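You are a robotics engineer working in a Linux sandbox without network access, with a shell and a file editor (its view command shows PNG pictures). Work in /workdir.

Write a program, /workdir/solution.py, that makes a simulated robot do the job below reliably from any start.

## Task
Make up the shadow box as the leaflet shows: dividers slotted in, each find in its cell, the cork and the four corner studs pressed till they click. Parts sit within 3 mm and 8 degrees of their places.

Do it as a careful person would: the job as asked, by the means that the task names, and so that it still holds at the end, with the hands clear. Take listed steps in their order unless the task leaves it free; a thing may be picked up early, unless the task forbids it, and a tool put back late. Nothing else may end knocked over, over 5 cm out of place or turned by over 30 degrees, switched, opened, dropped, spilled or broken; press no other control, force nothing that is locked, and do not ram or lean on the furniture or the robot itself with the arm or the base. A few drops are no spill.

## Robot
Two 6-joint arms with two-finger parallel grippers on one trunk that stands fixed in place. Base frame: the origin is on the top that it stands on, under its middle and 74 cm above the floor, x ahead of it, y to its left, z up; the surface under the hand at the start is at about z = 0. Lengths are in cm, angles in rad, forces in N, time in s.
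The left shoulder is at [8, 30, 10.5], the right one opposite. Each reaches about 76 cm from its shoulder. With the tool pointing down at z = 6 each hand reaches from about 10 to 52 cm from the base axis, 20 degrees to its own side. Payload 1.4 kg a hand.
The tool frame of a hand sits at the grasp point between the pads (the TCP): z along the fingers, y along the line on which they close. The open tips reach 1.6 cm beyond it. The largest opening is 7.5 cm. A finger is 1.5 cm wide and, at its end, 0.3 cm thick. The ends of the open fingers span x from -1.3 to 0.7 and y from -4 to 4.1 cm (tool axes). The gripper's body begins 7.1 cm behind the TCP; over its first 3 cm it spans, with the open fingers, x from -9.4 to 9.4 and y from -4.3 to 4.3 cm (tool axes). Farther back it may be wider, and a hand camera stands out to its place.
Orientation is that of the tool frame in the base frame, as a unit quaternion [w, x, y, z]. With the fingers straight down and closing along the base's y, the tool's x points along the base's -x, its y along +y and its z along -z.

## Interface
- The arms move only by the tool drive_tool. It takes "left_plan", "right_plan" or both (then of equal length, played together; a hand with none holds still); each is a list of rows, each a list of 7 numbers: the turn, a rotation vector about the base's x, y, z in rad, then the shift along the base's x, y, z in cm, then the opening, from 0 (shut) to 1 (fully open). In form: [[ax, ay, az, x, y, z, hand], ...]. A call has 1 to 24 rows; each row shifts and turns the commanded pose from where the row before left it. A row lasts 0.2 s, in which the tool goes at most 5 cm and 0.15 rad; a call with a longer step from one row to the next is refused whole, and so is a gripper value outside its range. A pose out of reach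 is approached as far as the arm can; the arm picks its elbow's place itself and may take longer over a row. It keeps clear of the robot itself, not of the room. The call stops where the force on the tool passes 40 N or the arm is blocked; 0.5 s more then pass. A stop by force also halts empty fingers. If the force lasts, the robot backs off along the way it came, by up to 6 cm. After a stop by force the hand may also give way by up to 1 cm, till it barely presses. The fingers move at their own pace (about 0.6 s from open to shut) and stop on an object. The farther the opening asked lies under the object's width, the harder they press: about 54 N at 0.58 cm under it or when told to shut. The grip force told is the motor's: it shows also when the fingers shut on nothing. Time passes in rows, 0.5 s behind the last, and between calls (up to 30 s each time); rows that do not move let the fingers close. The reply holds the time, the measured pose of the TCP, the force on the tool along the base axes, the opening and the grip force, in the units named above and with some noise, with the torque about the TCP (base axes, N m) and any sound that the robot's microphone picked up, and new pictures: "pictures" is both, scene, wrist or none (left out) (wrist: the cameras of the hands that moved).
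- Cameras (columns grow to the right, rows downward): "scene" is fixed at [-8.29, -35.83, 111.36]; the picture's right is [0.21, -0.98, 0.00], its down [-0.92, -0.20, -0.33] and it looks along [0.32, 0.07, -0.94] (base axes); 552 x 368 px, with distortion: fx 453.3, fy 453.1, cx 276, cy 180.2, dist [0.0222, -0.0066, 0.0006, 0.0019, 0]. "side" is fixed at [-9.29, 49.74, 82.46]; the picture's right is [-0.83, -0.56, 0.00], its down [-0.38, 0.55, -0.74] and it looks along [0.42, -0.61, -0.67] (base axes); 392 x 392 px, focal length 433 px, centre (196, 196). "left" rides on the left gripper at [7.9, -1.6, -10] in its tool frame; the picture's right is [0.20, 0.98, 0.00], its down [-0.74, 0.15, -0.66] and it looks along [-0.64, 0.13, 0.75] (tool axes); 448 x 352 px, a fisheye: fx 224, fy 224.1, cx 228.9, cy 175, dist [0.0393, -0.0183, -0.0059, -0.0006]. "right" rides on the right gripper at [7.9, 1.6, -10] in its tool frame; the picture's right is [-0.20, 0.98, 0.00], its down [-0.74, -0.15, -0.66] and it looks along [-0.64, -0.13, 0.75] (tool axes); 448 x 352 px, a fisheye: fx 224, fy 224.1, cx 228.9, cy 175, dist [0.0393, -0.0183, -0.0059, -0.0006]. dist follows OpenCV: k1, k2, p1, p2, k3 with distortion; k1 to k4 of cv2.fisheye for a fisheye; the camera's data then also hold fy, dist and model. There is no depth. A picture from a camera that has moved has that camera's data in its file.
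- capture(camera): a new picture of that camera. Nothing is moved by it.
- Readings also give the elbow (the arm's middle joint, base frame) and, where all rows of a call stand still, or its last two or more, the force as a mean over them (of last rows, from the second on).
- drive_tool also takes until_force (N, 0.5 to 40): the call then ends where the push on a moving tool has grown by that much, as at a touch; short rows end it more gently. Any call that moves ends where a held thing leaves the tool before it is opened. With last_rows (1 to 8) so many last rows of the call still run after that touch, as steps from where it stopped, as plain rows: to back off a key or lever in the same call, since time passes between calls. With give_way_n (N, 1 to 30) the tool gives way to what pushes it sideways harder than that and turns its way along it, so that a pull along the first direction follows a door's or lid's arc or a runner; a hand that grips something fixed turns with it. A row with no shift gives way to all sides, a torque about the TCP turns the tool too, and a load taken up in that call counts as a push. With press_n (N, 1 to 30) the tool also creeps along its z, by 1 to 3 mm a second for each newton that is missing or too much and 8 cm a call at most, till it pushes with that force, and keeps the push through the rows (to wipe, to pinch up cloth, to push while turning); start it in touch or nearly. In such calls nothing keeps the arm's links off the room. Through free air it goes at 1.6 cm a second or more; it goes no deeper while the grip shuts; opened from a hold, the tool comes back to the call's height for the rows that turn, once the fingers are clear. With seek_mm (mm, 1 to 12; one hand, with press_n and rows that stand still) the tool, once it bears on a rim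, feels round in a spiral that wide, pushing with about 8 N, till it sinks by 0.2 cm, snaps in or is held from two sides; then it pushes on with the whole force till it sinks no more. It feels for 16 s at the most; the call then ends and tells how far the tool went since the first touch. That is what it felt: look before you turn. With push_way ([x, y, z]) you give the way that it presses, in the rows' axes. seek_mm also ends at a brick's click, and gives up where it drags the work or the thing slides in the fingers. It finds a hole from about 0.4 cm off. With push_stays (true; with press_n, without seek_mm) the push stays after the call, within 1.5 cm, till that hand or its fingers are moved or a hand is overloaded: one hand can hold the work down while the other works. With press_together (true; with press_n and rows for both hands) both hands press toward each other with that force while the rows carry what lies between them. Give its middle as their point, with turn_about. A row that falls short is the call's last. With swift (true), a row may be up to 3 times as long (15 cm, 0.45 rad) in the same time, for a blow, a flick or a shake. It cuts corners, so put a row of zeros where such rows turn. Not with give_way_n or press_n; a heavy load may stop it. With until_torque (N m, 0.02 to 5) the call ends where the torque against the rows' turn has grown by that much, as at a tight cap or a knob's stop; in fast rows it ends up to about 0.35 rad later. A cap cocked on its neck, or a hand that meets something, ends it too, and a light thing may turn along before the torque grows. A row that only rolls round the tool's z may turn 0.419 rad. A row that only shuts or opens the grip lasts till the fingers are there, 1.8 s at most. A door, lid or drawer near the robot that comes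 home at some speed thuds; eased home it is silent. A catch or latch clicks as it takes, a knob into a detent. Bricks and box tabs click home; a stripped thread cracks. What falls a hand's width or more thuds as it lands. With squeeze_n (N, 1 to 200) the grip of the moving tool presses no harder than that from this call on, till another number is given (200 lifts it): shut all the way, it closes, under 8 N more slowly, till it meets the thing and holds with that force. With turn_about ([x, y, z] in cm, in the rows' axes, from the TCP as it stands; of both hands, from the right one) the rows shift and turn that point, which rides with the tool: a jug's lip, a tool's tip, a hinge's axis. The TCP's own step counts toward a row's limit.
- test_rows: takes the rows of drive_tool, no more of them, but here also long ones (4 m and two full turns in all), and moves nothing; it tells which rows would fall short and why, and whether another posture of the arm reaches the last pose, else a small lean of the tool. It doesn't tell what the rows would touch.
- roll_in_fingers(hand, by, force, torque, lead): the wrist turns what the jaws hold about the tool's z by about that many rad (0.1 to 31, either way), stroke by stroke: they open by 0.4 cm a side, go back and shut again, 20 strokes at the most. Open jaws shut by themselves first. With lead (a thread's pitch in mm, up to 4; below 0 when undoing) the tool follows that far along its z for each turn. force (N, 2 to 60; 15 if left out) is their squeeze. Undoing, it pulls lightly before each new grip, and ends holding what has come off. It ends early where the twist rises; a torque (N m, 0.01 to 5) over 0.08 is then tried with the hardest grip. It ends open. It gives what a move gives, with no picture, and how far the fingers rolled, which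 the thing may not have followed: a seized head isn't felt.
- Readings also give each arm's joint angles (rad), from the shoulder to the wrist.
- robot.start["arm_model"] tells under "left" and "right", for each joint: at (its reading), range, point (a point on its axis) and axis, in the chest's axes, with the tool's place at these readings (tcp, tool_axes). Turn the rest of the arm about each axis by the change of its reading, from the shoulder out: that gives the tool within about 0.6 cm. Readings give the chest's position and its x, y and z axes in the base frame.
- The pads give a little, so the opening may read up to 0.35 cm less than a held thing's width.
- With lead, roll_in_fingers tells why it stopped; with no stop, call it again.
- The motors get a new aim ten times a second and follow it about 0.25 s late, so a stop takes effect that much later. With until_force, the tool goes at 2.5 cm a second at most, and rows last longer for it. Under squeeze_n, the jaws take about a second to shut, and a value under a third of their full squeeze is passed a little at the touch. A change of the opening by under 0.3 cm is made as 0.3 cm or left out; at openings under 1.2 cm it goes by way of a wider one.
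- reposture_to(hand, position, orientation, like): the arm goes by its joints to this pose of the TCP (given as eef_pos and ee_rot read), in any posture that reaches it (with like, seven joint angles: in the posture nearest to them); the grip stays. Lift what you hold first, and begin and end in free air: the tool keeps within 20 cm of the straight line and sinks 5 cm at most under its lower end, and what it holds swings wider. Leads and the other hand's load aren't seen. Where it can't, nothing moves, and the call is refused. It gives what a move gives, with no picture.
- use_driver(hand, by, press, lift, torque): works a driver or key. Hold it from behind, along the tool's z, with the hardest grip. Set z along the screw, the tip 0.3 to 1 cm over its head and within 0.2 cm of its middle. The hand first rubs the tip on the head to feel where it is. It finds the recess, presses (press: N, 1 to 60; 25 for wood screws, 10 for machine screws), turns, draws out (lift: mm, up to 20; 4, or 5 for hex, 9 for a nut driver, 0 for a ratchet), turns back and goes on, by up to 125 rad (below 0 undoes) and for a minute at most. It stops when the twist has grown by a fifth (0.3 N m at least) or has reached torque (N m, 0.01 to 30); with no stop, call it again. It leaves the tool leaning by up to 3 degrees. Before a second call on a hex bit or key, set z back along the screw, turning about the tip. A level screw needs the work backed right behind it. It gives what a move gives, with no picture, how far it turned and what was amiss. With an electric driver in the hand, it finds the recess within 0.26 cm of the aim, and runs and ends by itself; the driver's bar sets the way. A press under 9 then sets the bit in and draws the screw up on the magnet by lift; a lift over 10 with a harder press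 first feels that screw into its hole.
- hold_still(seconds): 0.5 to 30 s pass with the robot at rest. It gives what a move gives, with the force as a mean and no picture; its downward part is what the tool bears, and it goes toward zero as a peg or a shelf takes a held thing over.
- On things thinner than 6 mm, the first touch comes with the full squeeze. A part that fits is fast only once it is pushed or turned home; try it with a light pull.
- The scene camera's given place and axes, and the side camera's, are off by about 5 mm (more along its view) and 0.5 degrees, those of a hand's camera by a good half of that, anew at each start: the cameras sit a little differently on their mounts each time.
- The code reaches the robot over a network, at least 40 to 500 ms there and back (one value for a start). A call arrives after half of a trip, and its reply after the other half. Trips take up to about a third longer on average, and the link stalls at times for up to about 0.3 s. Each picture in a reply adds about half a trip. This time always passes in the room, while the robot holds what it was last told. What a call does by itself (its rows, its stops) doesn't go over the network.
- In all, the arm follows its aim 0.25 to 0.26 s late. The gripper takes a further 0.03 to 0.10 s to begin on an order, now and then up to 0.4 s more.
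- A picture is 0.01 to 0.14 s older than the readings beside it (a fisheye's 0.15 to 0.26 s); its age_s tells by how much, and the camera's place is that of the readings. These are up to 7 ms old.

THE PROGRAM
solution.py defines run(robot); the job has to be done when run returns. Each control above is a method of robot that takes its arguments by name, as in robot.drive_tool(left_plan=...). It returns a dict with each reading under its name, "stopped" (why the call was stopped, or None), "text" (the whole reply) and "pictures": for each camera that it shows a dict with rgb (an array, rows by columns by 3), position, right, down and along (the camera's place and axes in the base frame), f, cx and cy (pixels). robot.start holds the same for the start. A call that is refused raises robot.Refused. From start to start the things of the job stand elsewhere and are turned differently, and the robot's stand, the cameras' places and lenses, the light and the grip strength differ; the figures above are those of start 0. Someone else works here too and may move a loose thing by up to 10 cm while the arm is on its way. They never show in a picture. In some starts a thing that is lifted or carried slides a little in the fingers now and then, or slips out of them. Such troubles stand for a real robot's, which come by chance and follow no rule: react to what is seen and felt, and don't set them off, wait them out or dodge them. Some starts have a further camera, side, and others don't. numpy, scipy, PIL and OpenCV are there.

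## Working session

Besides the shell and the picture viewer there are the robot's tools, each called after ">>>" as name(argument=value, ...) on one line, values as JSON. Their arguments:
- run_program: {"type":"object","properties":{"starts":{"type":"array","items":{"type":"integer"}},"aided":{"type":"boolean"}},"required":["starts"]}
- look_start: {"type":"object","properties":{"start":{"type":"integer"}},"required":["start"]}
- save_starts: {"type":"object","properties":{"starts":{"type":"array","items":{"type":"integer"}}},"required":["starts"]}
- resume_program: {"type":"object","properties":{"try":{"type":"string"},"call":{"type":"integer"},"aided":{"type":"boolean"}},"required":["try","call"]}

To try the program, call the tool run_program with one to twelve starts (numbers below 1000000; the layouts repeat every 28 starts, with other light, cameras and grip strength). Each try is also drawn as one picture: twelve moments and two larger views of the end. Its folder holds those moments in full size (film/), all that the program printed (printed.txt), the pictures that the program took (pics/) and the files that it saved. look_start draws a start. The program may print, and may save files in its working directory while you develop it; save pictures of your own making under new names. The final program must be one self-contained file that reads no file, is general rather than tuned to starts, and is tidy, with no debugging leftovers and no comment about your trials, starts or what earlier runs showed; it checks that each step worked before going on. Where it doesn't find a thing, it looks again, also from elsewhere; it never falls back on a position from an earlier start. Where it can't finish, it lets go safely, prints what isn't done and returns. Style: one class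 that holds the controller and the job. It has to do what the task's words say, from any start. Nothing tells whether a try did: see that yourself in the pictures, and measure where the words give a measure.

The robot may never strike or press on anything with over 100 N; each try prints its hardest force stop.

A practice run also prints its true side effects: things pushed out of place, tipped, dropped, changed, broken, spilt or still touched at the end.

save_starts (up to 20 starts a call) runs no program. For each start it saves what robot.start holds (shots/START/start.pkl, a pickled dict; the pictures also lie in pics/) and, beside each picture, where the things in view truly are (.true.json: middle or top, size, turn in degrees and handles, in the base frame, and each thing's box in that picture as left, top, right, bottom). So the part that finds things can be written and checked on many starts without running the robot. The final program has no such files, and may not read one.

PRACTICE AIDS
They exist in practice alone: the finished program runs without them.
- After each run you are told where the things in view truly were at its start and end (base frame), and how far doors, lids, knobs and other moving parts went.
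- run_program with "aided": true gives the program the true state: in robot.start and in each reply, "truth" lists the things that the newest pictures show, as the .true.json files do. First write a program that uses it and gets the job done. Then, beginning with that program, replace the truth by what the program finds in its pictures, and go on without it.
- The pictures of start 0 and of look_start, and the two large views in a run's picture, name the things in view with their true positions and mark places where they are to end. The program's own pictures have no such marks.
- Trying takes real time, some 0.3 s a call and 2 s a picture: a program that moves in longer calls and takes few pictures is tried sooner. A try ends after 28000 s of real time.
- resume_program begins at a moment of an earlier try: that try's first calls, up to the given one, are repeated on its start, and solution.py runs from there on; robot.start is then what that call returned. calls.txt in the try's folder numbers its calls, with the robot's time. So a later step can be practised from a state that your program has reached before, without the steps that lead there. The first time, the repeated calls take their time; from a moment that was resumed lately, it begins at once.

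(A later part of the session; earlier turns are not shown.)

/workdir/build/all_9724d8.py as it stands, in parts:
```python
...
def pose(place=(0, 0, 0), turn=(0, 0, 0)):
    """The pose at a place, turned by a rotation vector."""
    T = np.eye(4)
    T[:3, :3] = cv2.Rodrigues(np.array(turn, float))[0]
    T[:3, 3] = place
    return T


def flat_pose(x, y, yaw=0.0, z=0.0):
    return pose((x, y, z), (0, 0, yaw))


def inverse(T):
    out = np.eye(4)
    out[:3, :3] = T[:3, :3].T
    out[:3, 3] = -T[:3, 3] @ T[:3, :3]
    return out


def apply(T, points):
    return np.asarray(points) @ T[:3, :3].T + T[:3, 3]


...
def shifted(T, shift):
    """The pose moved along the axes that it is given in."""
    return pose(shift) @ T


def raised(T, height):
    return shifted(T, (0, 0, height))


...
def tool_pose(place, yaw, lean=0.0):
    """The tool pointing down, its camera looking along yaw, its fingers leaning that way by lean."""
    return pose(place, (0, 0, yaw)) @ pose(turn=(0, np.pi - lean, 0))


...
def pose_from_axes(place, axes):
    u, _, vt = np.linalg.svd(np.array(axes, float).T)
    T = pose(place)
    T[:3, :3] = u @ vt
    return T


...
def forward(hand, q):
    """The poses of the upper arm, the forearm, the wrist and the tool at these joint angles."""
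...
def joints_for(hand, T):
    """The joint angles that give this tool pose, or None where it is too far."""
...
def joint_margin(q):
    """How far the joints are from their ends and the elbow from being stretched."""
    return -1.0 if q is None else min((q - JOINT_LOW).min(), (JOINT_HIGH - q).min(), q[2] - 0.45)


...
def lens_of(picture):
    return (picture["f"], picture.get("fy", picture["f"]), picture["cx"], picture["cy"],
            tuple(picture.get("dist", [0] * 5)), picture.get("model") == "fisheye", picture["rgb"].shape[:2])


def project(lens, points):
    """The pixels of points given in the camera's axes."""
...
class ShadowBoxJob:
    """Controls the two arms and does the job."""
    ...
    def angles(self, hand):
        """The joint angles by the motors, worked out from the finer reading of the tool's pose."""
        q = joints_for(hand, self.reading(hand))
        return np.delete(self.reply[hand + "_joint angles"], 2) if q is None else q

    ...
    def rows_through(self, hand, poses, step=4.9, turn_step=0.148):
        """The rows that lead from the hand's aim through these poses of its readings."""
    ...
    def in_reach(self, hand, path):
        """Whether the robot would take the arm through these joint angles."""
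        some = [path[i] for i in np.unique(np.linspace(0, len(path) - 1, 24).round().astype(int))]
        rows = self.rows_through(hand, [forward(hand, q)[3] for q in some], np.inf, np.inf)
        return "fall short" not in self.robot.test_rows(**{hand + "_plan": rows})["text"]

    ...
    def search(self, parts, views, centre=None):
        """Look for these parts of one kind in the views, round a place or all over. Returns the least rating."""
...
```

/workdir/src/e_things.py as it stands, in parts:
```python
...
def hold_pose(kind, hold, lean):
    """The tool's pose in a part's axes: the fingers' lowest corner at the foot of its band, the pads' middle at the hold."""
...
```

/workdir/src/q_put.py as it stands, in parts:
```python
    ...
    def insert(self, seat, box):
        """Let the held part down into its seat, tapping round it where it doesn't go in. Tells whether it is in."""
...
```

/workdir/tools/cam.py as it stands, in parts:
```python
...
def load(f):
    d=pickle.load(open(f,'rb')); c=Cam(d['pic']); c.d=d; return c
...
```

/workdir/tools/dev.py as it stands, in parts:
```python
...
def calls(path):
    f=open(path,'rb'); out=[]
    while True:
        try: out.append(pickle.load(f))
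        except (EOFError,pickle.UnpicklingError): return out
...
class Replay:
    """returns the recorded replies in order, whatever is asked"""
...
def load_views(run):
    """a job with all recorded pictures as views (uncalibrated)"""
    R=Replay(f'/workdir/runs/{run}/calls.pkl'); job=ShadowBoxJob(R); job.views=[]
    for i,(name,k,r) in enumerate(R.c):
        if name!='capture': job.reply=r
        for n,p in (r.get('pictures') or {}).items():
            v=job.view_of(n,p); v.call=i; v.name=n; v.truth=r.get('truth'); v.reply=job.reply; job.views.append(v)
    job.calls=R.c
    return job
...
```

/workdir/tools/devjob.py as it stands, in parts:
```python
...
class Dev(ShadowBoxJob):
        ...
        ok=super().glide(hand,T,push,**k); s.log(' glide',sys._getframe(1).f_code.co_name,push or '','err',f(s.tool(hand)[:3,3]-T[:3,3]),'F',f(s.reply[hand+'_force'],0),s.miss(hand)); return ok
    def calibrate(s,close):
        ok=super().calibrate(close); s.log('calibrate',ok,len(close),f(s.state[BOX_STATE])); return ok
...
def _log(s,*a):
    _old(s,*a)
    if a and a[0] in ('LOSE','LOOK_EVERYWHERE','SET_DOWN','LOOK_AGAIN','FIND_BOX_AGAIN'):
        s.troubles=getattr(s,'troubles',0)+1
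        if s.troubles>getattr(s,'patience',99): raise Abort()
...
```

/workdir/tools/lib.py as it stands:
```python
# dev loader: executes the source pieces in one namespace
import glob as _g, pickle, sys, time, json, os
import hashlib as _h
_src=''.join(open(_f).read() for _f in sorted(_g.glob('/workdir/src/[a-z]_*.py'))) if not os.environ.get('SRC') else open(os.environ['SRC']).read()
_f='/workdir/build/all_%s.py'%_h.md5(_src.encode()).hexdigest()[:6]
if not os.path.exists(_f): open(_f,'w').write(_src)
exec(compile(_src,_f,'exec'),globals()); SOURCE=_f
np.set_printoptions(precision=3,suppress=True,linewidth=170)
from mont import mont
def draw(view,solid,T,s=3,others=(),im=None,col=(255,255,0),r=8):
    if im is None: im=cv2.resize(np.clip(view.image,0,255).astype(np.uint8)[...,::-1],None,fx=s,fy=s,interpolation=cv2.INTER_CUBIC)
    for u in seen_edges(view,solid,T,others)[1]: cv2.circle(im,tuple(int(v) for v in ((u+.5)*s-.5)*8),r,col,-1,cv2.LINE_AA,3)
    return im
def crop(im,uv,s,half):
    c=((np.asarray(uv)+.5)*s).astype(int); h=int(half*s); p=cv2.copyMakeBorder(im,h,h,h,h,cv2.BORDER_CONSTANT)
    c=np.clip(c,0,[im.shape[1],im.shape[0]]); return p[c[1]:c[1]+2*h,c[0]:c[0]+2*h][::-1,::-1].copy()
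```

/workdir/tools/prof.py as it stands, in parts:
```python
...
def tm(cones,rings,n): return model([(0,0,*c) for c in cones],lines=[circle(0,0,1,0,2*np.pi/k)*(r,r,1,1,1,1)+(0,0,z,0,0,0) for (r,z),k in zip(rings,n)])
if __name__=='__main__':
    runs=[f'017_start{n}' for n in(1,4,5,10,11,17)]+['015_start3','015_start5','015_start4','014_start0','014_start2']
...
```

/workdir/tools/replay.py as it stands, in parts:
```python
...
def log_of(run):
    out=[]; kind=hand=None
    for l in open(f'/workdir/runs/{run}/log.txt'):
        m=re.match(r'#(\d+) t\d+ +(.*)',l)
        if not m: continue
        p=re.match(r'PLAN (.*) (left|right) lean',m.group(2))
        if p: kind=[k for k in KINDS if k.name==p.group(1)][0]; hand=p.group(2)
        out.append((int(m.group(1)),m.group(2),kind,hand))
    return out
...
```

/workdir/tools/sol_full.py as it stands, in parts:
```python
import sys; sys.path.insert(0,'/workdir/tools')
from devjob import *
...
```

```bash
cd /workdir; cat > tools/sum.py <<'EOF'
# sum.py RUN : one compact line per move from the logs
import sys,re,glob
def moves(path):
    out=[];cur=None
    for l in open(path):
        m=re.match(r'#(\d+) t(\d+) (.*)',l.rstrip())
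        if not m: continue
        n,t,s=int(m[1]),int(m[2]),m[3].strip()
        if s.startswith('PLAN') or s.startswith('FINAL'): cur=[n,s,[]]; out.append(cur)
        elif cur: cur[2].append(s)
        elif s.startswith(('STOCK','calibrate')): out.append([n,s,[]])
    return out
def brief(ev):
    o=[];taps=0
    for s in ev:
        if s.startswith('BLOCKED'): taps+=1
        if 'SLID' in s and 'slid' not in o: o.append('slid')
        if s.startswith('drive False'): o.append('X:'+s[12:75])
        if 'thud' in s: o.append('thud')
        if s.startswith(('pick False','insert False','LOSE','LOOK_','SET_DOWN','FIND_BOX','deliver','close False','STOCK','set_down -> False','table None','MISPLACED','NOT DONE')): o.append(s.split(' miss')[0] if s.startswith('insert') else s[:60])
    if taps: o.append(f'taps{taps}')
    return o
if __name__=='__main__':
  for d in sorted(glob.glob(f'/workdir/runs/{sys.argv[1]}*')):
    if len(sys.argv)>2 and d.split('start')[1] not in sys.argv[2:]: continue
    print('==',d[14:]); last=None;rep=0
    for n,s,ev in moves(d+'/log.txt'):
        b=brief(ev)
        if s.startswith('calibrate True') or s=='STOCK missing []' or (s=='FINAL' and not b): continue
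        if b or not any(e.startswith('SEATED') for e in ev):
            key=(s.split(' lean')[0],tuple(b))
            if key==last: rep+=1; continue
            if rep: print(f'   (+{rep} more)')
            last=key;rep=0; print(f' #{n}',s.replace('PLAN ',''),'|','; '.join(b)[:230])
    if rep: print(f'   (+{rep} more)')
EOF
python tools/sum.py 019 12 13 15 16 18 19 21; tail -qn1 runs/019_*/log.txt | cut -c1-80
```

```text
== 019_start12
 #94 short divider left lean 10 cost 1.6 from [22 15] to [20 -15] | LOOK_AGAIN; pick False
   (+1 more)
 #100 short divider left lean 10 cost 1.6 from [31 7] to [20 -15] | taps1
 #274 small bead right lean 10 cost 1.2 from [42 -61] to [17 -18] | slid
 #425 corner stud left lean 30 cost 3.5 from [46 18] to [13 -21] | FIND_BOX_AGAIN
 #456 corner stud left lean 45 cost 5.3 from [53 9] to [38 -23] | insert False; deliver -> False; SET_DOWN; taps1
 #488 corner stud right lean 10 cost 1.6 from [21 -2] to [38 -23] | taps1
== 019_start13
 #151 teal spool right lean 0 cost 1.4 from [36 -51] to [24 -17] | slid
 #213 large bead right lean 0 cost 1.5 from [14 -16] to [24 0] | pick False
   (+6 more)
 #354 mask right lean 0 cost 3.4 from [32 -40] to [37 -32] relay | SET_DOWN
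 #458 corner stud left lean 30 cost 2.9 from [32 30] to [20 -21] | pick False
 #466 corner stud left lean 30 cost 2.9 from [33 30] to [20 -21] | LOOK_AGAIN; pick False
== 019_start15
 #140 bottle left lean 20 cost 1.6 from [44 17] to [34 20] | pick False
   (+6 more)
 #182 teal spool left lean 10 cost 2.3 from [9 4] to [29 12] | X:None ["left hand out of reach, approached as far as the arm can; table None; pick False
   (+6 more)
 #245 cork left lean 0 cost 1.4 from [6 -14] to [34 20] | pick False
   (+6 more)
 #290 large bead left lean 0 cost 1.6 from [15 -7] to [26 30] | pick False
   (+6 more)
 #333 large cog left lean 10 cost 1.7 from [24 -12] to [36 14] | pick False
   (+6 more)
 #378 small bead left lean 30 cost 2.7 from [36 -18] to [26 30] | slid
 #443 domino left lean 20 cost 2.0 from [22 -19] to [27 24] | taps4
 #562 corner stud left lean 10 cost 1.9 from [43 12] to [22 32] | pick False
   (+12 more)
== 019_start16
 #50 long divider left lean 0 cost 1.5 from [20 28] to [27 -4] | taps7
 #114 short divider left lean 0 cost 1.8 from [30 29] to [26 2] | taps1
 #349 domino left lean 10 cost 1.8 from [9 -2] to [23 -1] | pick False
 #358 domino left lean 10 cost 2.0 from [9 -2] to [23 -1] | LOOK_AGAIN; pick False
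 #360 domino left lean 0 cost 1.3 from [14 -7] to [23 -1] | taps6
 #496 corner stud left lean 30 cost 8.1 from [14 26] to [34 -15] | deliver -> False; SET_DOWN
 #513 corner stud left lean 30 cost 2.5 from [35 18] to [34 -15] | pick False
 #520 corner stud left lean 30 cost 2.5 from [35 18] to [34 -15] | taps1
== 019_start18
 #92 short divider left lean 10 cost 2.5 from [31 18] to [28 -11] | taps1
 #219 large bead right lean 0 cost 1.4 from [24 -38] to [25 -1] | LOOK_AGAIN; pick False
 #238 large cog right lean 20 cost 3.9 from [13 -21] to [31 -20] | 
 #316 domino right lean 10 cost 1.9 from [3 -44] to [25 -7] | 
   (+8 more)
 #362 domino right lean 30 cost 5.4 from [3 -44] to [25 -7] | X:None ["right hand out of reach, approached as far as the arm ca; table None; pick False
 #373 domino right lean 30 cost 5.1 from [3 -44] to [25 -7] | 
   (+1 more)
 #382 None | LOOK_EVERYWHERE; STOCK missing []
 #410 domino right lean 10 cost 1.7 from [4 -44] to [25 -7] | 
   (+10 more)
 #467 None | LOOK_EVERYWHERE; STOCK missing []
 #495 domino right lean 10 cost 1.7 from [4 -44] to [25 -7] | 
   (+10 more)
 #550 None | LOOK_EVERYWHERE; STOCK missing []
 #577 domino right lean 10 cost 1.7 from [4 -44] to [25 -7] | 
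   (+10 more)
 #634 None | LOOK_EVERYWHERE; STOCK missing []
 #662 domino right lean 10 cost 1.7 from [4 -44] to [25 -7] | 
   (+10 more)
 #717 None | LOOK_EVERYWHERE; STOCK missing []
 #744 domino right lean 10 cost 1.7 from [4 -44] to [25 -7] | 
   (+10 more)
 #801 None | LOOK_EVERYWHERE; STOCK missing []
 #829 mask right lean 0 cost 3.3 from [17 -52] to [37 -30] relay | SET_DOWN
== 019_start19
 #176 red spool left lean 10 cost 2.5 from [2 -17] to [30 19] | deliver -> False; SET_DOWN
 #252 large bead left lean 10 cost 1.8 from [41 -1] to [24 19] | LOOK_AGAIN; pick False
   (+6 more)
 #393 domino right lean 10 cost 2.0 from [47 -24] to [24 13] | taps3
 #431 mask right lean 10 cost 2.6 from [31 -18] to [30 13] | taps5
 #502 corner stud left lean 10 cost 1.6 from [41 26] to [34 23] | taps1
== 019_start21
 #52 calibrate False 9 [26.71 20.44 4.75 0.00] | 
 #75 calibrate False 9 [26.76 20.62 4.76 -0.00] | 
 #98 calibrate False 9 [26.71 20.63 4.76 -0.00] | 
 #187 bottle left lean 0 cost 1.0 from [16 3] to [30 18] | LOOK_AGAIN; pick False
 #211 teal spool left lean 0 cost 1.4 from [12 -8] to [24 12] | LOOK_AGAIN; pick False
 #213 teal spool left lean 10 cost 1.2 from [14 -13] to [24 12] | pick False
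   (+5 more)
 #291 large bead left lean 0 cost 1.8 from [6 -11] to [23 30] | LOOK_AGAIN; pick False
 #293 large bead left lean 10 cost 2.1 from [7 -15] to [23 30] | 
   (+5 more)
 #300 large bead left lean 30 cost 3.5 from [7 -15] to [23 30] | LOOK_AGAIN; pick False
 #308 large bead left lean 10 cost 3.5 from [7 -15] to [23 30] | 
 #313 large bead left lean 30 cost 3.5 from [7 -15] to [23 30] | LOOK_AGAIN; pick False
   (+4 more)
 #366 large cog right lean 20 cost 2.2 from [52 -10] to [30 12] | LOOK_AGAIN; pick False
   (+4 more)
 #402 large cog right lean 30 cost 3.2 from [54 -9] to [30 12] | LOOK_AGAIN
#585 t1012 cpu 88.652736 mem 283520
#503 t1104 cpu 91.373812 mem 263080
#1406 t1956 cpu 400.5988 mem 324460
#673 t1100 cpu 105.488428 mem 260632
#560 t1076 cpu 97.172847 mem 262448
#969 t1269 cpu 132.112557 mem 271052
#626 t1151 cpu 105.259671 mem 263476
#1544 t2399 cpu 556.687229 mem 273648
#404 t870 LOOK_AGAIN
#1296 t2249 cpu 895.848607 mem 264920
```

```bash
cd /workdir; L(){ awk -v a=$2 -v b=$3 '{n=substr($1,2)+0} n>=a&&n<=b' runs/019_start$1/log.txt | cut -c1-${4:-130}; }; L 13 213 228; echo; L 15 40 52|head -3; L 15 140 152; L 15 182 192 200; L 15 245 251; L 15 562 568; echo; L 19 252 258; echo; L 21 213 222
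```

```text
#213 t490  glide rise  err [-0.12 -0.13 -0.59] F [0 -0 -0] 
#213 t490  box share 0.91 n 477 [0.02 0.02 -0.01] [-2 0 -1]
#213 t490 SEATED cork rating 0.86 share 0.86 n 32 [0.06 -0.06 0.01] [16 11 -0]
#213 t490 PLAN large bead right lean 0 cost 1.5 from [14 -16] to [24 0] 
#215 t494  measure large bead 0.82 [0.05 -0.19 0.12 -0.00]
#216 t497  settle True n 1 err [-0.01 -0.12 -0.07] 
#217 t499  glide feel_table  err [-0.03 0.04 0.54] F [-1 -1 8] 
#217 t499  table -0.01
#217 t499  measure large bead 0.17 [-0.01 -0.01 0.00 -0.00]
#219 t502  glide rise  err [-0.02 0.01 -0.34] F [0 -1 -2] 
#219 t502 pick False
#219 t502 PLAN large bead right lean 0 cost 1.5 from [14 -16] to [24 0] 
#221 t505  measure large bead 0.72 [0.00 -0.03 0.13 -0.00]
#222 t507  settle True n 1 err [-0.15 0.15 -0.07] 
#223 t509  glide feel_table  err [0.02 0.02 0.54] F [-3 0 8] 
#223 t509  table -0.01
#223 t509  measure large bead 0.10 [0.03 0.02 0.00 0.00]
#225 t513  glide rise  err [0.06 -0.27 -0.13] F [-2 -3 -2] 
#225 t513 pick False
#225 t513 PLAN large bead right lean 0 cost 1.5 from [14 -16] to [24 0] 
#227 t515  measure large bead 0.82 [0.02 0.07 0.11 -0.00]
#228 t518  settle True n 1 err [0.17 -0.00 0.01] 

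#47 t97 calibrate True 9 [30.64 21.88 4.92 0.02]
#47 t97 STOCK missing []
#47 t97 PLAN long divider left lean 0 cost 1.1 from [20 49] to [31 22] 
#140 t283  glide rise  err [-0.25 0.01 -0.54] F [-2 0 -1] 
#140 t283  box share 0.86 n 475 [-0.04 -0.08 0.03] [-4 4 1]
#140 t283 SEATED short divider rating 0.92 share 0.92 n 36 [-0.02 -0.01 -0.00] [1 -2 -0]
#140 t283 PLAN bottle left lean 20 cost 1.6 from [44 17] to [34 20] 
#142 t286  measure bottle 0.72 [0.07 -0.02 -0.16 -0.00]
#142 t286  measure corner stud 1.00 [0.49 0.18 0.03 0.00]
#143 t288  settle True n 1 err [-0.13 -0.14 -0.07] 
#144 t290  glide feel_table  err [-0.05 -0.07 0.49] F [-0 0 4] 
#144 t290  table -0.06
#144 t290  measure bottle 0.22 [-0.10 0.13 0.00 -0.00]
#146 t292  glide rise  err [-0.14 0.02 -0.77] F [-1 -0 -1] 
#146 t292 pick False
#146 t292 PLAN bottle left lean 20 cost 1.6 from [44 17] to [34 20] 
#148 t294  measure bottle 0.74 [-0.00 0.11 -0.06 0.00]
#148 t294  measure corner stud 1.00 [0.05 0.13 0.04 -0.00]
#149 t296  settle True n 1 err [-0.04 -0.08 -0.00] 
#150 t298  glide feel_table  err [0.03 -0.09 0.52] F [0 -1 6] 
#150 t298  table -0.03
#150 t298  measure bottle 0.28 [-0.05 0.02 0.00 -0.00]
#152 t300  glide rise  err [-0.07 0.18 -0.68] F [-1 1 -1] 
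#152 t300 pick False
#152 t300 PLAN bottle left lean 20 cost 1.6 from [44 17] to [34 20] 
#182 t341  glide rise  err [-0.03 0.23 -0.73] F [-1 0 -1] 
#182 t341 pick False
#182 t341 PLAN teal spool left lean 10 cost 2.3 from [9 4] to [29 12] 
#184 t345  measure teal spool 0.77 [0.09 -0.04 0.15 0.00]
#184 t345  measure red spool 0.84 [0.19 -0.04 0.03 -0.00]
#185 t347  settle True n 1 err [-0.03 -0.01 0.03] 
#186 t348 drive False None ["left hand out of reach, approached as far as the arm can: row 2 (row 2: the arm would meet the robot's body; short by 0.3 cm and 0.0 rad)"]
#186 t348  glide feel_table  err [-0.01 -0.03 1.05] F [-1 0 3] 
#186 t348  table None
#188 t351  glide rise  err [0.15 0.28 -0.68] F [-0 -0 0] 
#188 t351 pick False
#188 t351 PLAN teal spool left lean 10 cost 2.1 from [9 4] to [29 12] 
#190 t353  measure teal spool 0.79 [0.07 0.03 0.10 -0.00]
#190 t353  measure red spool 0.85 [0.08 0.02 0.03 0.00]
#191 t355  settle True n 1 err [0.17 0.04 -0.11] 
#192 t356 drive False None ["left hand out of reach, approached as far as the arm can: row 3 (row 3: the arm would meet the robot's body; short by 0.4 cm and 0.0 rad)"]
#192 t356  glide feel_table  err [0.06 0.03 1.01] F [1 2 9] 
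#192 t356  table None
#245 t430  glide rise  err [-0.27 -0.11 -0.45] F [-1 1 -1] 
#245 t430  box share 0.85 n 385 [0.07 -0.15 -0.00] [-6 6 -2]
#245 t430 SEATED red spool rating 0.85 share 0.85 n 98 [0.00 0.01 0.01] [22 4 0]
#245 t430 PLAN cork left lean 0 cost 1.4 from [6 -14] to [34 20] 
#248 t438  measure cork 0.64 [-0.14 -0.50 0.09 0.00]
#250 t441  settle True n 2 err [0.06 -0.03 0.19] 
#251 t443  glide feel_table  err [0.00 -0.06 1.53] F [-0 0 7] 
#251 t443  table 0.98
#562 t923  glide rise  err [-0.13 0.14 -0.56] F [1 0 -0] 
#562 t923  box share 0.80 n 195 [0.04 -0.02 -0.03] [-7 -9 -3]
#562 t923 SEATED corner stud rating 0.61 share 0.66 n 25 [0.05 0.02 0.01] [1 -0 0]
#562 t923 PLAN corner stud left lean 10 cost 1.9 from [43 12] to [22 32] 
#564 t926  measure bottle 0.89 [0.06 0.21 -0.15 -0.00]
#564 t926  measure corner stud 0.92 [0.03 0.14 0.01 0.00]
#565 t928  settle True n 1 err [-0.02 -0.04 -0.21] 
#566 t930  glide feel_table  err [0.10 -0.09 0.47] F [0 -1 4] 
#566 t930  table -0.08
#566 t930  measure corner stud 0.00 [0.00 0.00 0.00 0.00]
#568 t932  glide rise  err [-0.24 0.05 -0.66] F [-4 2 -2] 
#568 t932 pick False
#568 t932 PLAN corner stud left lean 10 cost 2.0 from [43 12] to [22 32] 

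#252 t457  glide rise  err [-0.05 0.07 -0.68] F [-0 0 -1] 
#252 t457  box share 0.87 n 502 [0.02 -0.03 -0.00] [-2 -1 -1]
#252 t457 SEATED cork rating 0.81 share 0.81 n 29 [-0.05 -0.01 0.01] [23 -8 0]
#252 t457 PLAN large bead left lean 10 cost 1.8 from [41 -1] to [24 19] 
#254 t460  measure large bead 0.42 [-0.05 -0.11 -0.01 0.00]
#254 t460 LOOK_AGAIN

#213 t467  measure teal spool 0.02 [-1.16 -2.24 0.01 0.00]
#213 t467  measure large bead 0.00 [-1.50 0.30 0.00 0.00]
#213 t467 LOOK_AGAIN
#213 t467   look_again -> None
#213 t467 pick False
#213 t467 PLAN teal spool left lean 10 cost 1.2 from [14 -13] to [24 12] 
#215 t470  measure teal spool 0.68 [0.45 0.19 0.09 -0.00]
#216 t472  settle True n 1 err [-0.21 -0.03 0.09] 
#217 t474  glide feel_table  err [-0.19 0.01 1.18] F [1 -4 8] 
#217 t474  table 0.63
#219 t477  glide rise  err [0.02 0.11 -0.72] F [1 2 -1] 
#219 t477 pick False
#219 t477 PLAN teal spool left lean 10 cost 1.2 from [14 -13] to [24 12] 
#221 t479  measure teal spool 0.85 [-0.25 0.11 0.38 0.00]
#222 t481  settle True n 1 err [0.08 0.16 -0.10] 
```

```bash
cd /workdir; python tools/sum.py 019 14 20 22 | cut -c1-190 | awk '!/None \| LOOK_EV/' | head -90
```

```text
== 019_start14
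 #52 long divider right lean 10 cost 1.5 from [23 18] to [28 -10] | slid; taps1
 #160 short divider left lean 20 cost 2.2 from [35 18] to [28 -14] | insert False; deliver -> False; SET_DOWN; taps10
 #257 short divider left lean 20 cost 1.9 from [41 28] to [28 -14] | taps5
 #480 domino right lean 0 cost 1.5 from [6 -16] to [26 -5] | X:None ["right hand out of reach, approached as far as the arm ca; table None; pick False
 #487 domino right lean 0 cost 1.5 from [7 -16] to [26 -5] | 
   (+9 more)
 #527 domino left lean 0 cost 3.3 from [7 -16] to [26 -5] | pick False
 #533 domino left lean 0 cost 2.7 from [6 -16] to [26 -5] | 
   (+1 more)
 #536 domino right lean 30 cost 4.1 from [6 -16] to [26 -5] | 
 #545 domino left lean 20 cost 5.0 from [6 -16] to [26 -5] | pick False
 #548 domino left lean 20 cost 3.3 from [6 -16] to [26 -5] | 
   (+1 more)
 #549 domino right lean 30 cost 4.1 from [6 -16] to [26 -5] | 
 #558 domino left lean 0 cost 5.7 from [6 -16] to [26 -5] | LOOK_AGAIN; pick False
 #602 mask right lean 0 cost 1.6 from [6 -16] to [32 -6] | 
   (+10 more)
 #661 mask left lean 10 cost 4.4 from [6 -16] to [7 -10] relay | 
   (+2 more)
 #673 mask left lean 30 cost 10.0 from [6 -16] to [7 -10] relay | LOOK_EVERYWHERE; STOCK missing []
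 #699 mask right lean 0 cost 1.6 from [6 -16] to [32 -6] | 
   (+10 more)
 #756 mask left lean 10 cost 4.3 from [6 -16] to [7 -10] relay | 
   (+2 more)
 #768 mask left lean 30 cost 11.3 from [6 -16] to [7 -10] relay | LOOK_EVERYWHERE; STOCK missing []
 #794 mask right lean 0 cost 1.6 from [6 -16] to [32 -6] | 
   (+10 more)
 #852 mask left lean 10 cost 4.4 from [6 -16] to [7 -10] relay | 
   (+2 more)
 #864 mask left lean 30 cost 9.6 from [6 -16] to [7 -10] relay | LOOK_EVERYWHERE; STOCK missing []
 #890 mask right lean 0 cost 1.6 from [6 -16] to [32 -6] | 
   (+10 more)
 #948 mask left lean 10 cost 4.4 from [6 -16] to [7 -10] relay | 
   (+2 more)
 #960 mask left lean 30 cost 10.3 from [6 -16] to [7 -10] relay | LOOK_EVERYWHERE; STOCK missing []
 #987 mask right lean 0 cost 1.6 from [6 -16] to [32 -6] | 
   (+10 more)
 #1045 mask left lean 10 cost 4.4 from [6 -16] to [7 -10] relay | 
   (+2 more)
 #1057 mask left lean 30 cost 10.2 from [6 -16] to [7 -10] relay | LOOK_EVERYWHERE; STOCK missing []
 #1083 mask right lean 0 cost 1.6 from [6 -16] to [32 -6] | 
   (+10 more)
 #1141 mask left lean 10 cost 4.3 from [6 -16] to [7 -10] relay | 
   (+2 more)
 #1153 mask left lean 30 cost 11.0 from [6 -16] to [7 -10] relay | LOOK_EVERYWHERE; STOCK missing []
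 #1202 corner stud right lean 10 cost 1.6 from [32 7] to [25 5] | taps11
 #1304 corner stud left lean 20 cost 1.9 from [55 24] to [20 -19] | pick False
   (+11 more)
 #1378 corner stud left lean 20 cost 1.9 from [55 24] to [20 -19] | close False 0.0 39.9; pick False
 #1389 corner stud left lean 20 cost 1.9 from [55 24] to [20 -19] | pick False
== 019_start20
 #92 short divider right lean 10 cost 1.7 from [25 13] to [22 -14] | taps1
 #186 red spool right lean 20 cost 6.4 from [12 -36] to [26 -5] | 
   (+9 more)
 #267 red spool right lean 20 cost 6.0 from [12 -37] to [26 -5] | 
   (+10 more)
 #356 red spool right lean 20 cost 6.2 from [12 -37] to [26 -5] | 
   (+9 more)
 #437 red spool right lean 20 cost 6.3 from [12 -37] to [26 -5] | 
   (+9 more)
 #520 red spool right lean 20 cost 5.6 from [12 -37] to [26 -5] | 
   (+10 more)
 #607 red spool right lean 20 cost 6.4 from [12 -37] to [26 -5] | 
   (+9 more)
 #690 red spool right lean 20 cost 6.0 from [12 -37] to [26 -5] | 
   (+11 more)
 #824 large cog right lean 10 cost 2.3 from [4 -17] to [25 -23] | X:None ["right hand out of reach, approached as far as the arm ca; table None; X:None ["right hand out of reach, approached 
 #830 large cog right lean 10 cost 2.3 from [4 -17] to [25 -23] | 
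   (+13 more)
 #859 large cog right lean 20 cost 6.4 from [4 -17] to [25 -23] | LOOK_EVERYWHERE; STOCK missing []
 #881 large cog right lean 10 cost 2.3 from [4 -17] to [25 -23] | 
   (+13 more)
 #953 large cog right lean 30 cost 4.7 from [4 -17] to [5 -58] relay | LOOK_EVERYWHERE; STOCK missing []
 #974 large cog right lean 10 cost 2.3 from [4 -17] to [25 -23] | 
   (+13 more)
 #1043 large cog right lean 30 cost 4.7 from [4 -17] to [5 -58] relay | LOOK_EVERYWHERE; STOCK missing []
 #1064 large cog right lean 10 cost 2.3 from [4 -17] to [25 -23] | 
   (+13 more)
 #1136 large cog right lean 30 cost 4.7 from [4 -17] to [5 -58] relay | LOOK_EVERYWHERE; STOCK missing []
 #1157 large cog right lean 10 cost 2.3 from [4 -17] to [25 -23] | 
   (+13 more)
 #1226 large cog right lean 30 cost 4.7 from [4 -17] to [5 -58] relay | LOOK_EVERYWHERE; STOCK missing []
 #1247 large cog right lean 10 cost 2.3 from [4 -17] to [25 -23] | 
   (+13 more)
 #1319 large cog right lean 30 cost 4.7 from [4 -17] to [5 -58] relay | LOOK_EVERYWHERE; STOCK missing []
== 019_start22
 #94 short divider left lean 0 cost 1.6 from [31 38] to [27 10] | slid; insert False; deliver -> False; SET_DOWN; taps7
 #299 cork right lean 10 cost 1.7 from [19 -29] to [31 8] | taps1
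 #348 large cog right lean 10 cost 2.8 from [6 -17] to [31 2] | 
```

```bash
cd /workdir; cat tools/guard.py | head -60; cat > /tmp/t1.py <<'EOF'
import sys; sys.path.insert(0,'/workdir/tools')
from dev import *
import collections,re
for run,a,b in (('019_start18',316,330),('019_start20',186,196),('019_start20',824,836),('019_start14',602,610)):
    C=calls(f'/workdir/runs/{run}/calls.pkl'); print(run)
    for n in range(a,b):
        name,k,r=C[n]
        if name=='test_rows': print(n,len(list(k.values())[0]),r['text'][:330].replace('\n',' | '))
EOF
python /tmp/t1.py | cut -c1-330 | awk 'NR<=40'
```

```text
from replay import *
import re
from scipy.optimize import minimize
D=pickle.load(open('../runs/016_start0/probe.pkl','rb'))+pickle.load(open('../runs/016_start2/probe.pkl','rb'))
names=[tuple(float(v) for v in x) for x in np.vstack([LINK_SPHERES,np.c_[np.full(6,4),FINGER_SPHERES]])]
at=np.r_[HAND_SPHERES,[True]*6]; hn=[n for n,a in zip(names,at) if a]; key=[(n[0],n[1],abs(n[2]),n[3]) for n in hn]; uk=sorted(set(key)); ai=np.array([uk.index(k) for k in key])
nf=len(FIXED_SPHERES); bi=np.array([0,1,2]*2+[3,4]+[5]*(nf-8)+[6,7,7,7,7])
G=[];Y=[];Q=[]
for q,t in D:
    m=re.search(r'short: row ([\d, ]+)',t); bad=bool(m) and '6' in m.group(1)
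    if m and int(m.group(1)[0])<4: continue
    L=forward('right',q); arm=link_spheres(L); sp=np.vstack([arm,np.c_[apply(L[3],FINGER_SPHERES[:,:3]),FINGER_SPHERES[:,3]]])
    G.append(sphere_gaps(sp[at],np.vstack([FIXED_SPHERES, arm[LINK_SPHERES[:, 0] == 0]]))); Y.append(bad); Q.append(q)
G=np.array(G);Y=np.array(Y); print(len(Y),Y.mean())
def gap(p,s=0.3):
    g=G-p[:len(uk)][ai][None,:,None]-p[len(uk):][bi]; return g.min((1,2)) if s==0 else -s*np.log(np.exp(-np.minimum(g,20)/s).sum((1,2)))
def loss(p): return np.logaddexp(0,np.where(Y,1,-1)*gap(p)*1.5).sum()+0.3*p@p
r=minimize(loss,np.full(len(uk)+8,1.0),method='L-BFGS-B'); p=r.x; g=gap(p,0)
for k,v in zip(uk+['foot0','foot1','foot2','mast0','mast1','pole','up0','up'],p): print(k,round(v,1))
print('err',np.mean((g<0)!=Y),[(lo,int(Y[(g>=lo)&(g<lo+.5)].sum()),int(((g>=lo)&(g<lo+.5)).sum())) for lo in np.arange(-2,3,.5).tolist()])
019_start18
317 24 right hand would fall short: row 24 (row 24: the arm would meet the robot's body; short by 0.7 cm and 0.0 rad; no clear posture reaches the last pose from here; it does with the tool turned by [0.262, -0.035, 0.035] rad about the base axes)
318 24 right hand would fall short: row 24 (row 24: the arm would meet the robot's body; short by 0.8 cm and 0.0 rad; no clear posture reaches the last pose from here; it does with the tool turned by [0.262, -0.035, 0.035] rad about the base axes)
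319 24 right hand would fall short: row 24 (row 24: the arm would meet the robot's body; short by 0.9 cm and 0.0 rad; no clear posture reaches the last pose from here; it does with the tool turned by [0.262, -0.035, 0.035] rad about the base axes)
320 16 right hand would fall short: row 16 (row 16: the arm would meet the robot's body; short by 1.1 cm and 0.0 rad; no clear posture reaches the last pose from here; it does with the tool turned by [0.209, 0.157, -0.035] rad about the base axes)
321 17 right hand would fall short: row 17 (row 17: the arm would meet the robot's body; short by 1.1 cm and 0.0 rad; no clear posture reaches the last pose from here; it does with the tool turned by [0.209, 0.157, -0.035] rad about the base axes)
322 18 right hand would fall short: row 18 (row 18: the arm would meet the robot's body; short by 0.9 cm and 0.0 rad; no clear posture reaches the last pose from here; it does with the tool turned by [0.209, 0.157, -0.035] rad about the base axes)
323 21 right hand would fall short: row 21 (row 21: the arm would meet the robot's body; short by 1.0 cm and 0.0 rad; no clear posture reaches the last pose from here; it does with the tool turned by [0.209, 0.157, -0.035] rad about the base axes)
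324 23 right hand would fall short: row 23 (row 23: the arm would meet the robot's body; short by 1.0 cm and 0.0 rad; no clear posture reaches the last pose from here; it does with the tool turned by [0.209, 0.157, -0.035] rad about the base axes)
325 24 right hand would fall short: row 24 (row 24: the arm would meet the robot's body; short by 1.0 cm and 0.0 rad; no clear posture reaches the last pose from here; it does with the tool turned by [0.209, 0.157, -0.035] rad about the base axes)
326 24 right hand would fall short: row 24 (row 24: the arm would meet the robot's body; short by 1.1 cm and 0.0 rad; no clear posture reaches the last pose from here; it does with the tool turned by [0.262, -0.035, 0.0] rad about the base axes)
327 24 right hand would fall short: row 24 (row 24: the arm would meet the robot's body; short by 1.1 cm and 0.0 rad; no clear posture reaches the last pose from here; it does with the tool turned by [0.262, -0.035, 0.0] rad about the base axes)
328 24 right hand would fall short: row 24 (row 24: the arm would meet the robot's body; short by 1.1 cm and 0.0 rad; no clear posture reaches the last pose from here; it does with the tool turned by [0.262, -0.035, 0.0] rad about the base axes)
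329 24 right hand would fall short: row 24 (row 24: the arm would meet the robot's body; short by 1.1 cm and 0.0 rad; no clear posture reaches the last pose from here; it does with the tool turned by [0.262, -0.035, 0.0] rad about the base axes)
019_start20
187 10 right hand would fall short: row 10 (row 10: the arm would meet the robot's body; short by 3.3 cm and 0.0 rad; no clear posture reaches the last pose from here)
188 13 right hand would fall short: row 13 (row 13: the arm would meet the robot's body; short by 3.3 cm and 0.0 rad; no clear posture reaches the last pose from here)
189 15 right hand would fall short: row 15 (row 15: the arm would meet the robot's body; short by 3.5 cm and 0.0 rad; no clear posture reaches the last pose from here)
190 16 right hand would fall short: row 16 (row 16: the arm would meet the robot's body; short by 3.4 cm and 0.0 rad; no clear posture reaches the last pose from here)
191 21 right hand would fall short: row 21 (row 21: the arm would meet the robot's body; short by 2.9 cm and 0.0 rad; no clear posture reaches the last pose from here)
192 24 right hand would fall short: row 24 (row 24: the arm would meet the robot's body; short by 3.3 cm and 0.0 rad; no clear posture reaches the last pose from here)
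193 10 right hand would fall short: row 7, 8, 9, 10 (row 7: the arm would meet the robot's body; short by 1.4 cm and 0.087 rad; no clear posture reaches the last pose from here; it does with the tool turned by [0.175, 0.192, -0.07] rad about the base axes)
194 12 right hand would fall short: row 12 (row 12: the arm would meet the robot's body; short by 4.1 cm and 0.0 rad; no clear posture reaches the last pose from here; it does with the tool turned by [0.175, 0.192, -0.07] rad about the base axes)
195 13 right hand would fall short: row 13 (row 13: the arm would meet the robot's body; short by 4.0 cm and 0.0 rad; no clear posture reaches the last pose from here; it does with the tool turned by [0.175, 0.192, -0.07] rad about the base axes)
019_start20
825 13 right hand would fall short: row 9, 10, 11, 12, 13 (row 9: the arm would meet the robot's body; short by 0.8 cm and 0.052 rad; another posture of the arm reaches the last pose)
826 15 every row is in reach
831 3 right hand would fall short: row 3 (row 3: the arm would meet the robot's body; short by 5.7 cm and 0.0 rad; no clear posture reaches the last pose from here; it does with the tool turned by [-0.087, -0.244, 0.0] rad about the base axes)
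832 18 right hand would fall short: row 7, 8, 9, 10, 11, 12, 13, 14, 15, 16, 17, 18 (row 7: the arm would meet the robot's body; short by 0.2 cm and 0.157 rad; no clear posture reaches the last pose from here)
833 21 right hand would fall short: row 5, 6, 7, 8, 9, 10, 11, 12, 13, 14, 15, 16, 17, 18, 19, 20, 21 (row 5: the arm would meet the robot's body; short by 0.7 cm and 0.087 rad; no clear posture reaches the last pose from here)
834 22 right hand would fall short: row 22 (row 22: the arm would meet the robot's body; short by 5.8 cm and 0.0 rad; no clear posture reaches the last pose from here)
835 15 right hand would fall short: row 15 (row 15: the arm would meet the robot's body; short by 5.5 cm and 0.0 rad; no clear posture reaches the last pose from here; it does with the tool turned by [-0.262, -0.052, 0.035] rad about the base axes)
019_start14
603 18 right hand would fall short: row 18 (row 18: the arm would meet the robot's body; short by 6.0 cm and 0.0 rad; no clear posture reaches the last pose from here)
604 18 right hand would fall short: row 18 (row 18: the arm would meet the robot's body; short by 6.0 cm and 0.0 rad; no clear posture reaches the last pose from here)
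605 18 right hand would fall short: row 18 (row 18: the arm would meet the robot's body; short by 6.0 cm and 0.0 rad; no clear posture reaches the last pose from here)
606 22 right hand would fall short: row 22 (row 22: the arm would meet the robot's body; short by 6.0 cm and 0.0 rad; no clear posture reaches the last pose from here)
607 22 right hand would fall short: row 22 (row 22: the arm would meet the robot's body; short by 6.0 cm and 0.0 rad; no clear posture reaches the last pose from here)
608 17 right hand would fall short: row 17 (row 17: the arm would meet the robot's body; short by 5.7 cm and 0.0 rad; no clear posture reaches the last pose from here)
609 18 right hand would fall short: row 18 (row 18: the arm would meet the robot's body; short by 5.7 cm and 0.0 rad; no clear posture reaches the last pose from here)
```

```bash
cd /workdir; cat tools/plantest.py | head -40; ls shots | wc -l; ls shots/0 shots/0/pics; python - <<'EOF'
import json
d=json.load(open('/workdir/shots/20/pics/'+[f for f in __import__('os').listdir('/workdir/shots/20/pics') if 'scene' in f and 'true' in f][0]))
print(str(d)[:600])
EOF
```

```text
import sys; sys.path.insert(0,'/workdir/tools')
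from findtest import *
import glob
def studs_of(job,n):
    """rough stud places from the scene picture"""
    return []
for n in map(int,sys.argv[1:]):
    t=time.process_time(); R=Fake(n); job=ShadowBoxJob(R); job.views=[job.look(k) for k in list(job.reply['pictures'])]; job.map_room()
    tr={}
    for f in glob.glob(f'/workdir/shots/{n}/pics/*true.json'):
        d=json.load(open(f)); d=d if isinstance(d,list) else d.get('things',d)
        for x in d: tr[(x['name'],round(x['centre'][0]),round(x['centre'][1]))]=x
    tr=list(tr.values()); b=[x for x in tr if x['name']=='shadow box'][0]
    job.state[BOX_STATE]=*b['centre'][:2],b['yaw']*DEG,0
    job.table=np.array([[1,0,75.],[-1,0,20],[0,1,90],[0,-1,90]])
    out=[]
    for k in KINDS:
        xs=[x for x in tr if NAME.get(x['name'],x['name'])==k.name]
        for p,x in zip([p for p in job.parts if p.kind is k],xs): p.pose=flat_pose(*x['centre'][:2],x['yaw']*DEG,x['foot_top_z'][0])
    sd=[p.pose for p in job.parts if p.kind.name=='short divider' and p.pose is not None]
    if len(sd)==3:
        ld=job.parts[0].pose; c=np.mean([s[:2,3] for s in sd],0); sd.sort(key=lambda s:norm(s[:2,3]-ld[:2,3])); u=sd[0][:2,3]-sd[2][:2,3]; job.rack=flat_pose(*(c+u/4),yaw_of(sd[0]))
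    for k in KINDS:
        for it in range(12):
            ps=[p for p in job.parts if p.kind is k and p.seat is None and p.pose is not None]
            if not ps: break
            pl=job.plan_for(ps)
            if pl is None: out.append(k.name.upper()+'!'+str(ps[0].pose[:2,3].round())); break
            lean=np.arcsin(norm(pl.grip[:2,2]))/DEG
            out.append(f"{pl.hand[0]}{lean:.0f}"+('*'+k.name if pl.seat is None else '')+(f'({k.name} {pl.cost:.0f})' if pl.cost>6 else ''))
            if pl.seat is None: pl.part.pose=pl.target
            else: pl.part.seat=pl.seat
    print(n,'box %.0f,%.0f,%.0f'%(*b['centre'][:2],b['yaw']),'cpu %.0f'%(time.process_time()-t),' '.join(out),flush=True)
28
shots/0:
pics
start.pkl

shots/0/pics:
000_left.json
000_left.png
000_left.true.json
000_right.json
000_right.png
000_right.true.json
000_scene.json
000_scene.png
000_scene.true.json
000_side.json
000_side.png
000_side.true.json
{'time_s': 0.0, 'things': [{'name': 'shadow box', 'centre': [22.7, -13.4, 2.1], 'size': [25.8, 14.4, 4.1], 'yaw': -90.0, 'tilt': 0, 'foot_top_z': [0.0, 4.1], 'box': [188, 102, 295, 201]}, {'name': 'teal spool', 'centre': [41.2, -52.2, 1.4], 'size': [2.4, 2.3, 2.8], 'yaw': 143.0, 'tilt': 0, 'foot_top_z': [0.0, 2.8]}, {'name': 'tiny bottle', 'centre': [37.2, -7.4, 1.6], 'size': [2.0, 2.0, 3.1], 'yaw': -112.0, 'tilt': 0, 'foot_top_z': [0.0, 3.1], 'box': [188, 121, 197, 131]}, {'name': 'large cog', 'centre': [4.6, -17.1, 0.4], 'size': [3.4, 3.4, 0.8], 'yaw': -90.0, 'tilt': 0, 'foot_top_z': [0.0, 0
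```

```bash
cd /workdir; python - <<'EOF'
import sys; sys.path.insert(0,'tools')
from dev import *
C=calls('runs/019_start20/calls.pkl'); out=[]
J=ShadowBoxJob(Replay('runs/019_start20/calls.pkl'))
for n,(name,k,r) in enumerate(C[:830]):
    for h,p in (r.get('pictures') or {}).items():
        if h in HANDS:
            cam=pose_from_axes(p['position'],[p[a] for a in('right','down','along')]); l=apply(inverse(cam),[6,-30,2]); u=project(lens_of(p),l)
            if 60<u[0]<390 and 40<u[1]<260 and l[2]>0: out.append((norm(l),n,p))
out.sort(key=lambda o:o[0]); print([(round(o[0]),o[1]) for o in out][:20])
s=pickle.load(open('shots/20/start.pkl','rb'))['pictures']
ims=[o[2]['rgb'][::-1,::-1,::-1] for o in out[:4]]
while len(ims)<4: ims.append(np.zeros((352,448,3),np.uint8))
cv2.imwrite('v/a.png',np.vstack([np.hstack(ims[:2]),np.hstack(ims[2:4])]))
cv2.imwrite('v/b.png',cv2.resize(s['scene']['rgb'][...,::-1],None,fx=2.4,fy=2.4,interpolation=cv2.INTER_CUBIC))
EOF
```

```text
[(24, 177), (32, 44), (34, 25), (39, 27), (40, 773), (40, 427), (40, 597), (40, 250), (40, 129), (40, 513), (40, 595), (40, 683), (40, 425), (40, 349), (40, 771)]
```

View /workdir/v/a.png

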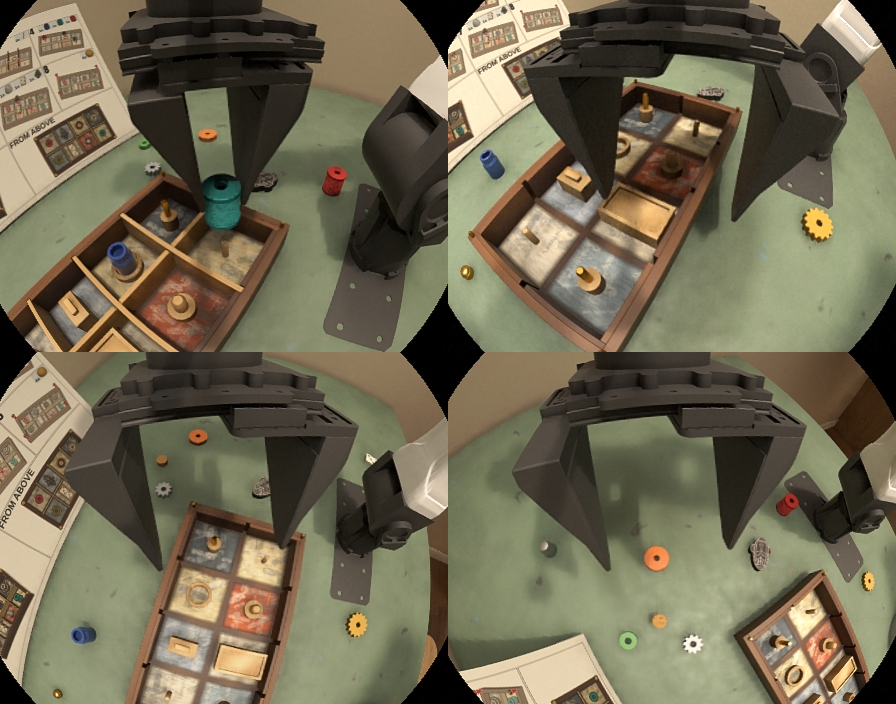

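```bash
cd /workdir; cat > tools/layouts.py <<'EOF'
from dev import *
import glob
NAME={'tiny bottle':'bottle','large disc bead':'large bead','small disc bead':'small bead','resin mask':'mask'}
def truth(n):
    tr={}
    for f in glob.glob(f'/workdir/shots/{n}/pics/*true.json'):
        for x in json.load(open(f))['things']: tr[(x['name'],round(x['centre'][0]),round(x['centre'][1]))]=x
    return list(tr.values())
def near():
    out=[]
    for n in range(28):
        for x in truth(n):
            c=np.array(x['centre'][:2]); d=min(norm(c-(6,30)),norm(c-(6,-30)))
            if (d<17 or norm(c)<12) and 'divider' not in x['name'] and x['name']!='shadow box': out.append((n,NAME.get(x['name'],x['name']),c,x['yaw']))
    return out
if __name__=='__main__':
    print(len(near()),'; '.join(f'{n} {k} {c[0]},{c[1]}' for n,k,c,y in near()))
    print([ (n,len([x for x in truth(n) if x['name']!='corner stud'])) for n in range(28) if len([x for x in truth(n) if x['name']!='corner stud'])!=16])
EOF
cd tools; python layouts.py
```

```text
63 0 teal spool 18.2,-36.5; 1 teal spool 20.8,-27.9; 1 large bead 11.4,-44.5; 1 cork 16.5,-29.9; 2 domino 5.0,-8.3; 2 mask 12.8,-19.1; 3 small cog 8.7,4.5; 3 domino 5.7,-7.2; 3 cork 19.3,-22.1; 4 small cog 0.0,-36.8; 4 domino 1.5,-14.5; 4 mask 11.8,-21.2; 5 teal spool 13.3,-42.0; 5 mask 5.9,-9.5; 5 thimble 15.4,-31.4; 6 large bead 6.9,5.6; 6 small bead 12.3,-20.3; 7 red spool 6.7,-45.7; 7 domino 17.0,-21.3; 7 thimble 20.1,-37.2; 8 bottle 13.0,-22.7; 8 large bead 20.2,-28.9; 9 red spool 21.8,-31.1; 9 large cog 11.8,-14.8; 10 large cog 12.5,-15.6; 10 mask 16.1,-27.8; 11 teal spool 16.1,-21.4; 11 domino 5.4,-7.1; 11 thimble 16.5,-36.9; 11 cork 16.8,-28.3; 12 red spool 20.5,-37.6; 12 thimble 14.2,-39.8; 13 red spool 15.1,-24.3; 13 large bead 14.2,-16.1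; 14 teal spool 11.0,-41.1; 14 small cog 16.9,-19.8; 14 domino 9.1,-5.2; 14 mask 7.8,-16.3; 14 cork 15.4,-41.2; 15 teal spool 8.2,4.2; 15 domino 19.9,-20.4; 15 cork 3.8,-14.5; 16 red spool 20.1,-35.6; 16 domino 10.3,-2.1; 17 large cog 14.5,-42.3; 17 thimble 13.7,-23.9; 17 cork 21.7,-30.5; 18 large cog 12.7,-21.4; 18 domino 4.4,-44.1; 19 red spool 3.0,-17.3; 19 teal spool 11.5,-1.8; 20 large cog 4.6,-17.1; 20 mask 21.1,-33.0; 21 red spool 16.3,24.7; 21 large bead 8.0,-14.6; 22 large cog 6.1,-16.3; 22 small cog 8.6,-2.3; 22 cork 19.0,-28.6; 24 red spool 7.6,-5.7; 24 large cog 5.0,-15.7; 24 small cog 17.0,-35.3; 26 large cog 22.3,-30.3; 26 thimble 9.6,0.5
[(10, 15), (20, 15)]
```

```bash
cd /workdir; cat > solution.py <<'EOF'
import sys; sys.path.insert(0,'/workdir/tools')
from layouts import *
import re,os
def run(robot):
    job=ShadowBoxJob(robot); me=int(os.getcwd().split('start')[1]); rng=np.random.default_rng(me); D=[]; t0=time.time()
    def probe(hand,poses,opening,tag):
        q=joints_for(hand,poses[0]); q0=job.angles(hand)
        if joint_margin(q)<0.0: return None
        high=joints_for(hand,raised(poses[0],5)); mid=np.array([q[0],0.2,1.5,1.2,np.pi/2,q[5]])
        way=[q0+(mid-q0)*s for s in np.linspace(0,1,7)[1:]]+[mid+(q-mid)*s for s in np.linspace(0,1,6)[1:-1]]
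        job.grip[hand]=opening; P=[forward(hand,w)[3] for w in way]+poses
        try: t=robot.test_rows(**{hand+'_plan':job.rows_through(hand,P,np.inf,np.inf)})['text']
        except robot.Refused as e: t='refused '+str(e)
        D.append((hand,np.array(P),opening,tag,t)); m=re.search(r'short: row (\d+)',t)
        return int(m[1])-11 if m else 99
    def outward(c):
        f=min([(6,30),(6,-30),(0,0)],key=lambda f:norm(c-f)+(4 if f==(0,0) else 0)); return np.r_[(c-f)/norm(c-f),0]
    jobs=[x for x in near() if min(norm(x[2]-(6,30)),norm(x[2]-(6,-30)))<16 or norm(x[2])<9.5]+[(20,'red spool',np.array([12.9,-36.4]),0)]
    for n,name,c,yaw in jobs[me%12::12]:
        kind=[k for k in KINDS if k.name==name][0]; out=outward(c)
        for hand in HANDS:
            for lean in (0,15,-15,30,-30,45,-45,60,-60):
                for spin in np.arange(0,360,20):
                    G=flat_pose(*c,spin*DEG)@hold_pose(kind,(0,0,0),lean*DEG); G=raised(G,-0.3)
                    if joint_margin(joints_for(hand,G))<0.02: continue
                    A=shifted(G,out*7+(0,0,2))
                    r=probe(hand,[A,G,shifted(G,-out*4)],kind.width+1.3,(n,name,lean,spin,'in'))
                    if r is not None and r>=2: probe(hand,[A,G,raised(G,6.2)],kind.width+1.3,(n,name,lean,spin,'up'))
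    while time.time()-t0<420:
        a=rng.uniform(0,2*np.pi); mast=rng.random()<0.2; f=np.array((0,0) if mast else (6,-30)); u=np.array([np.cos(a),np.sin(a),0])
        z=rng.choice([0.8,1.5,2.5,4,7,10]); hand=rng.choice(HANDS) if mast else 'right'
        A=tool_pose(np.r_[f,z]+u*rng.uniform(17,22),rng.uniform(0,2*np.pi),rng.uniform(-60,45)*DEG)@pose(turn=(rng.choice([0,0,rng.uniform(-.5,.5)]),0,0))
        if A[0,3]<-6: continue
        n=0
        while n<16 and joint_margin(joints_for(hand,shifted(A,-u*(n+1))))>0.01: n+=1
        if n>=4: probe(hand,[A]+[shifted(A,-u*s) for s in np.linspace(0,n,5)[1:]],rng.choice([0.5,3,4.5,7.5]),None)
    pickle.dump(D,open('probe.pkl','wb')); print(len(D))
EOF
```

```text
(no output)
```

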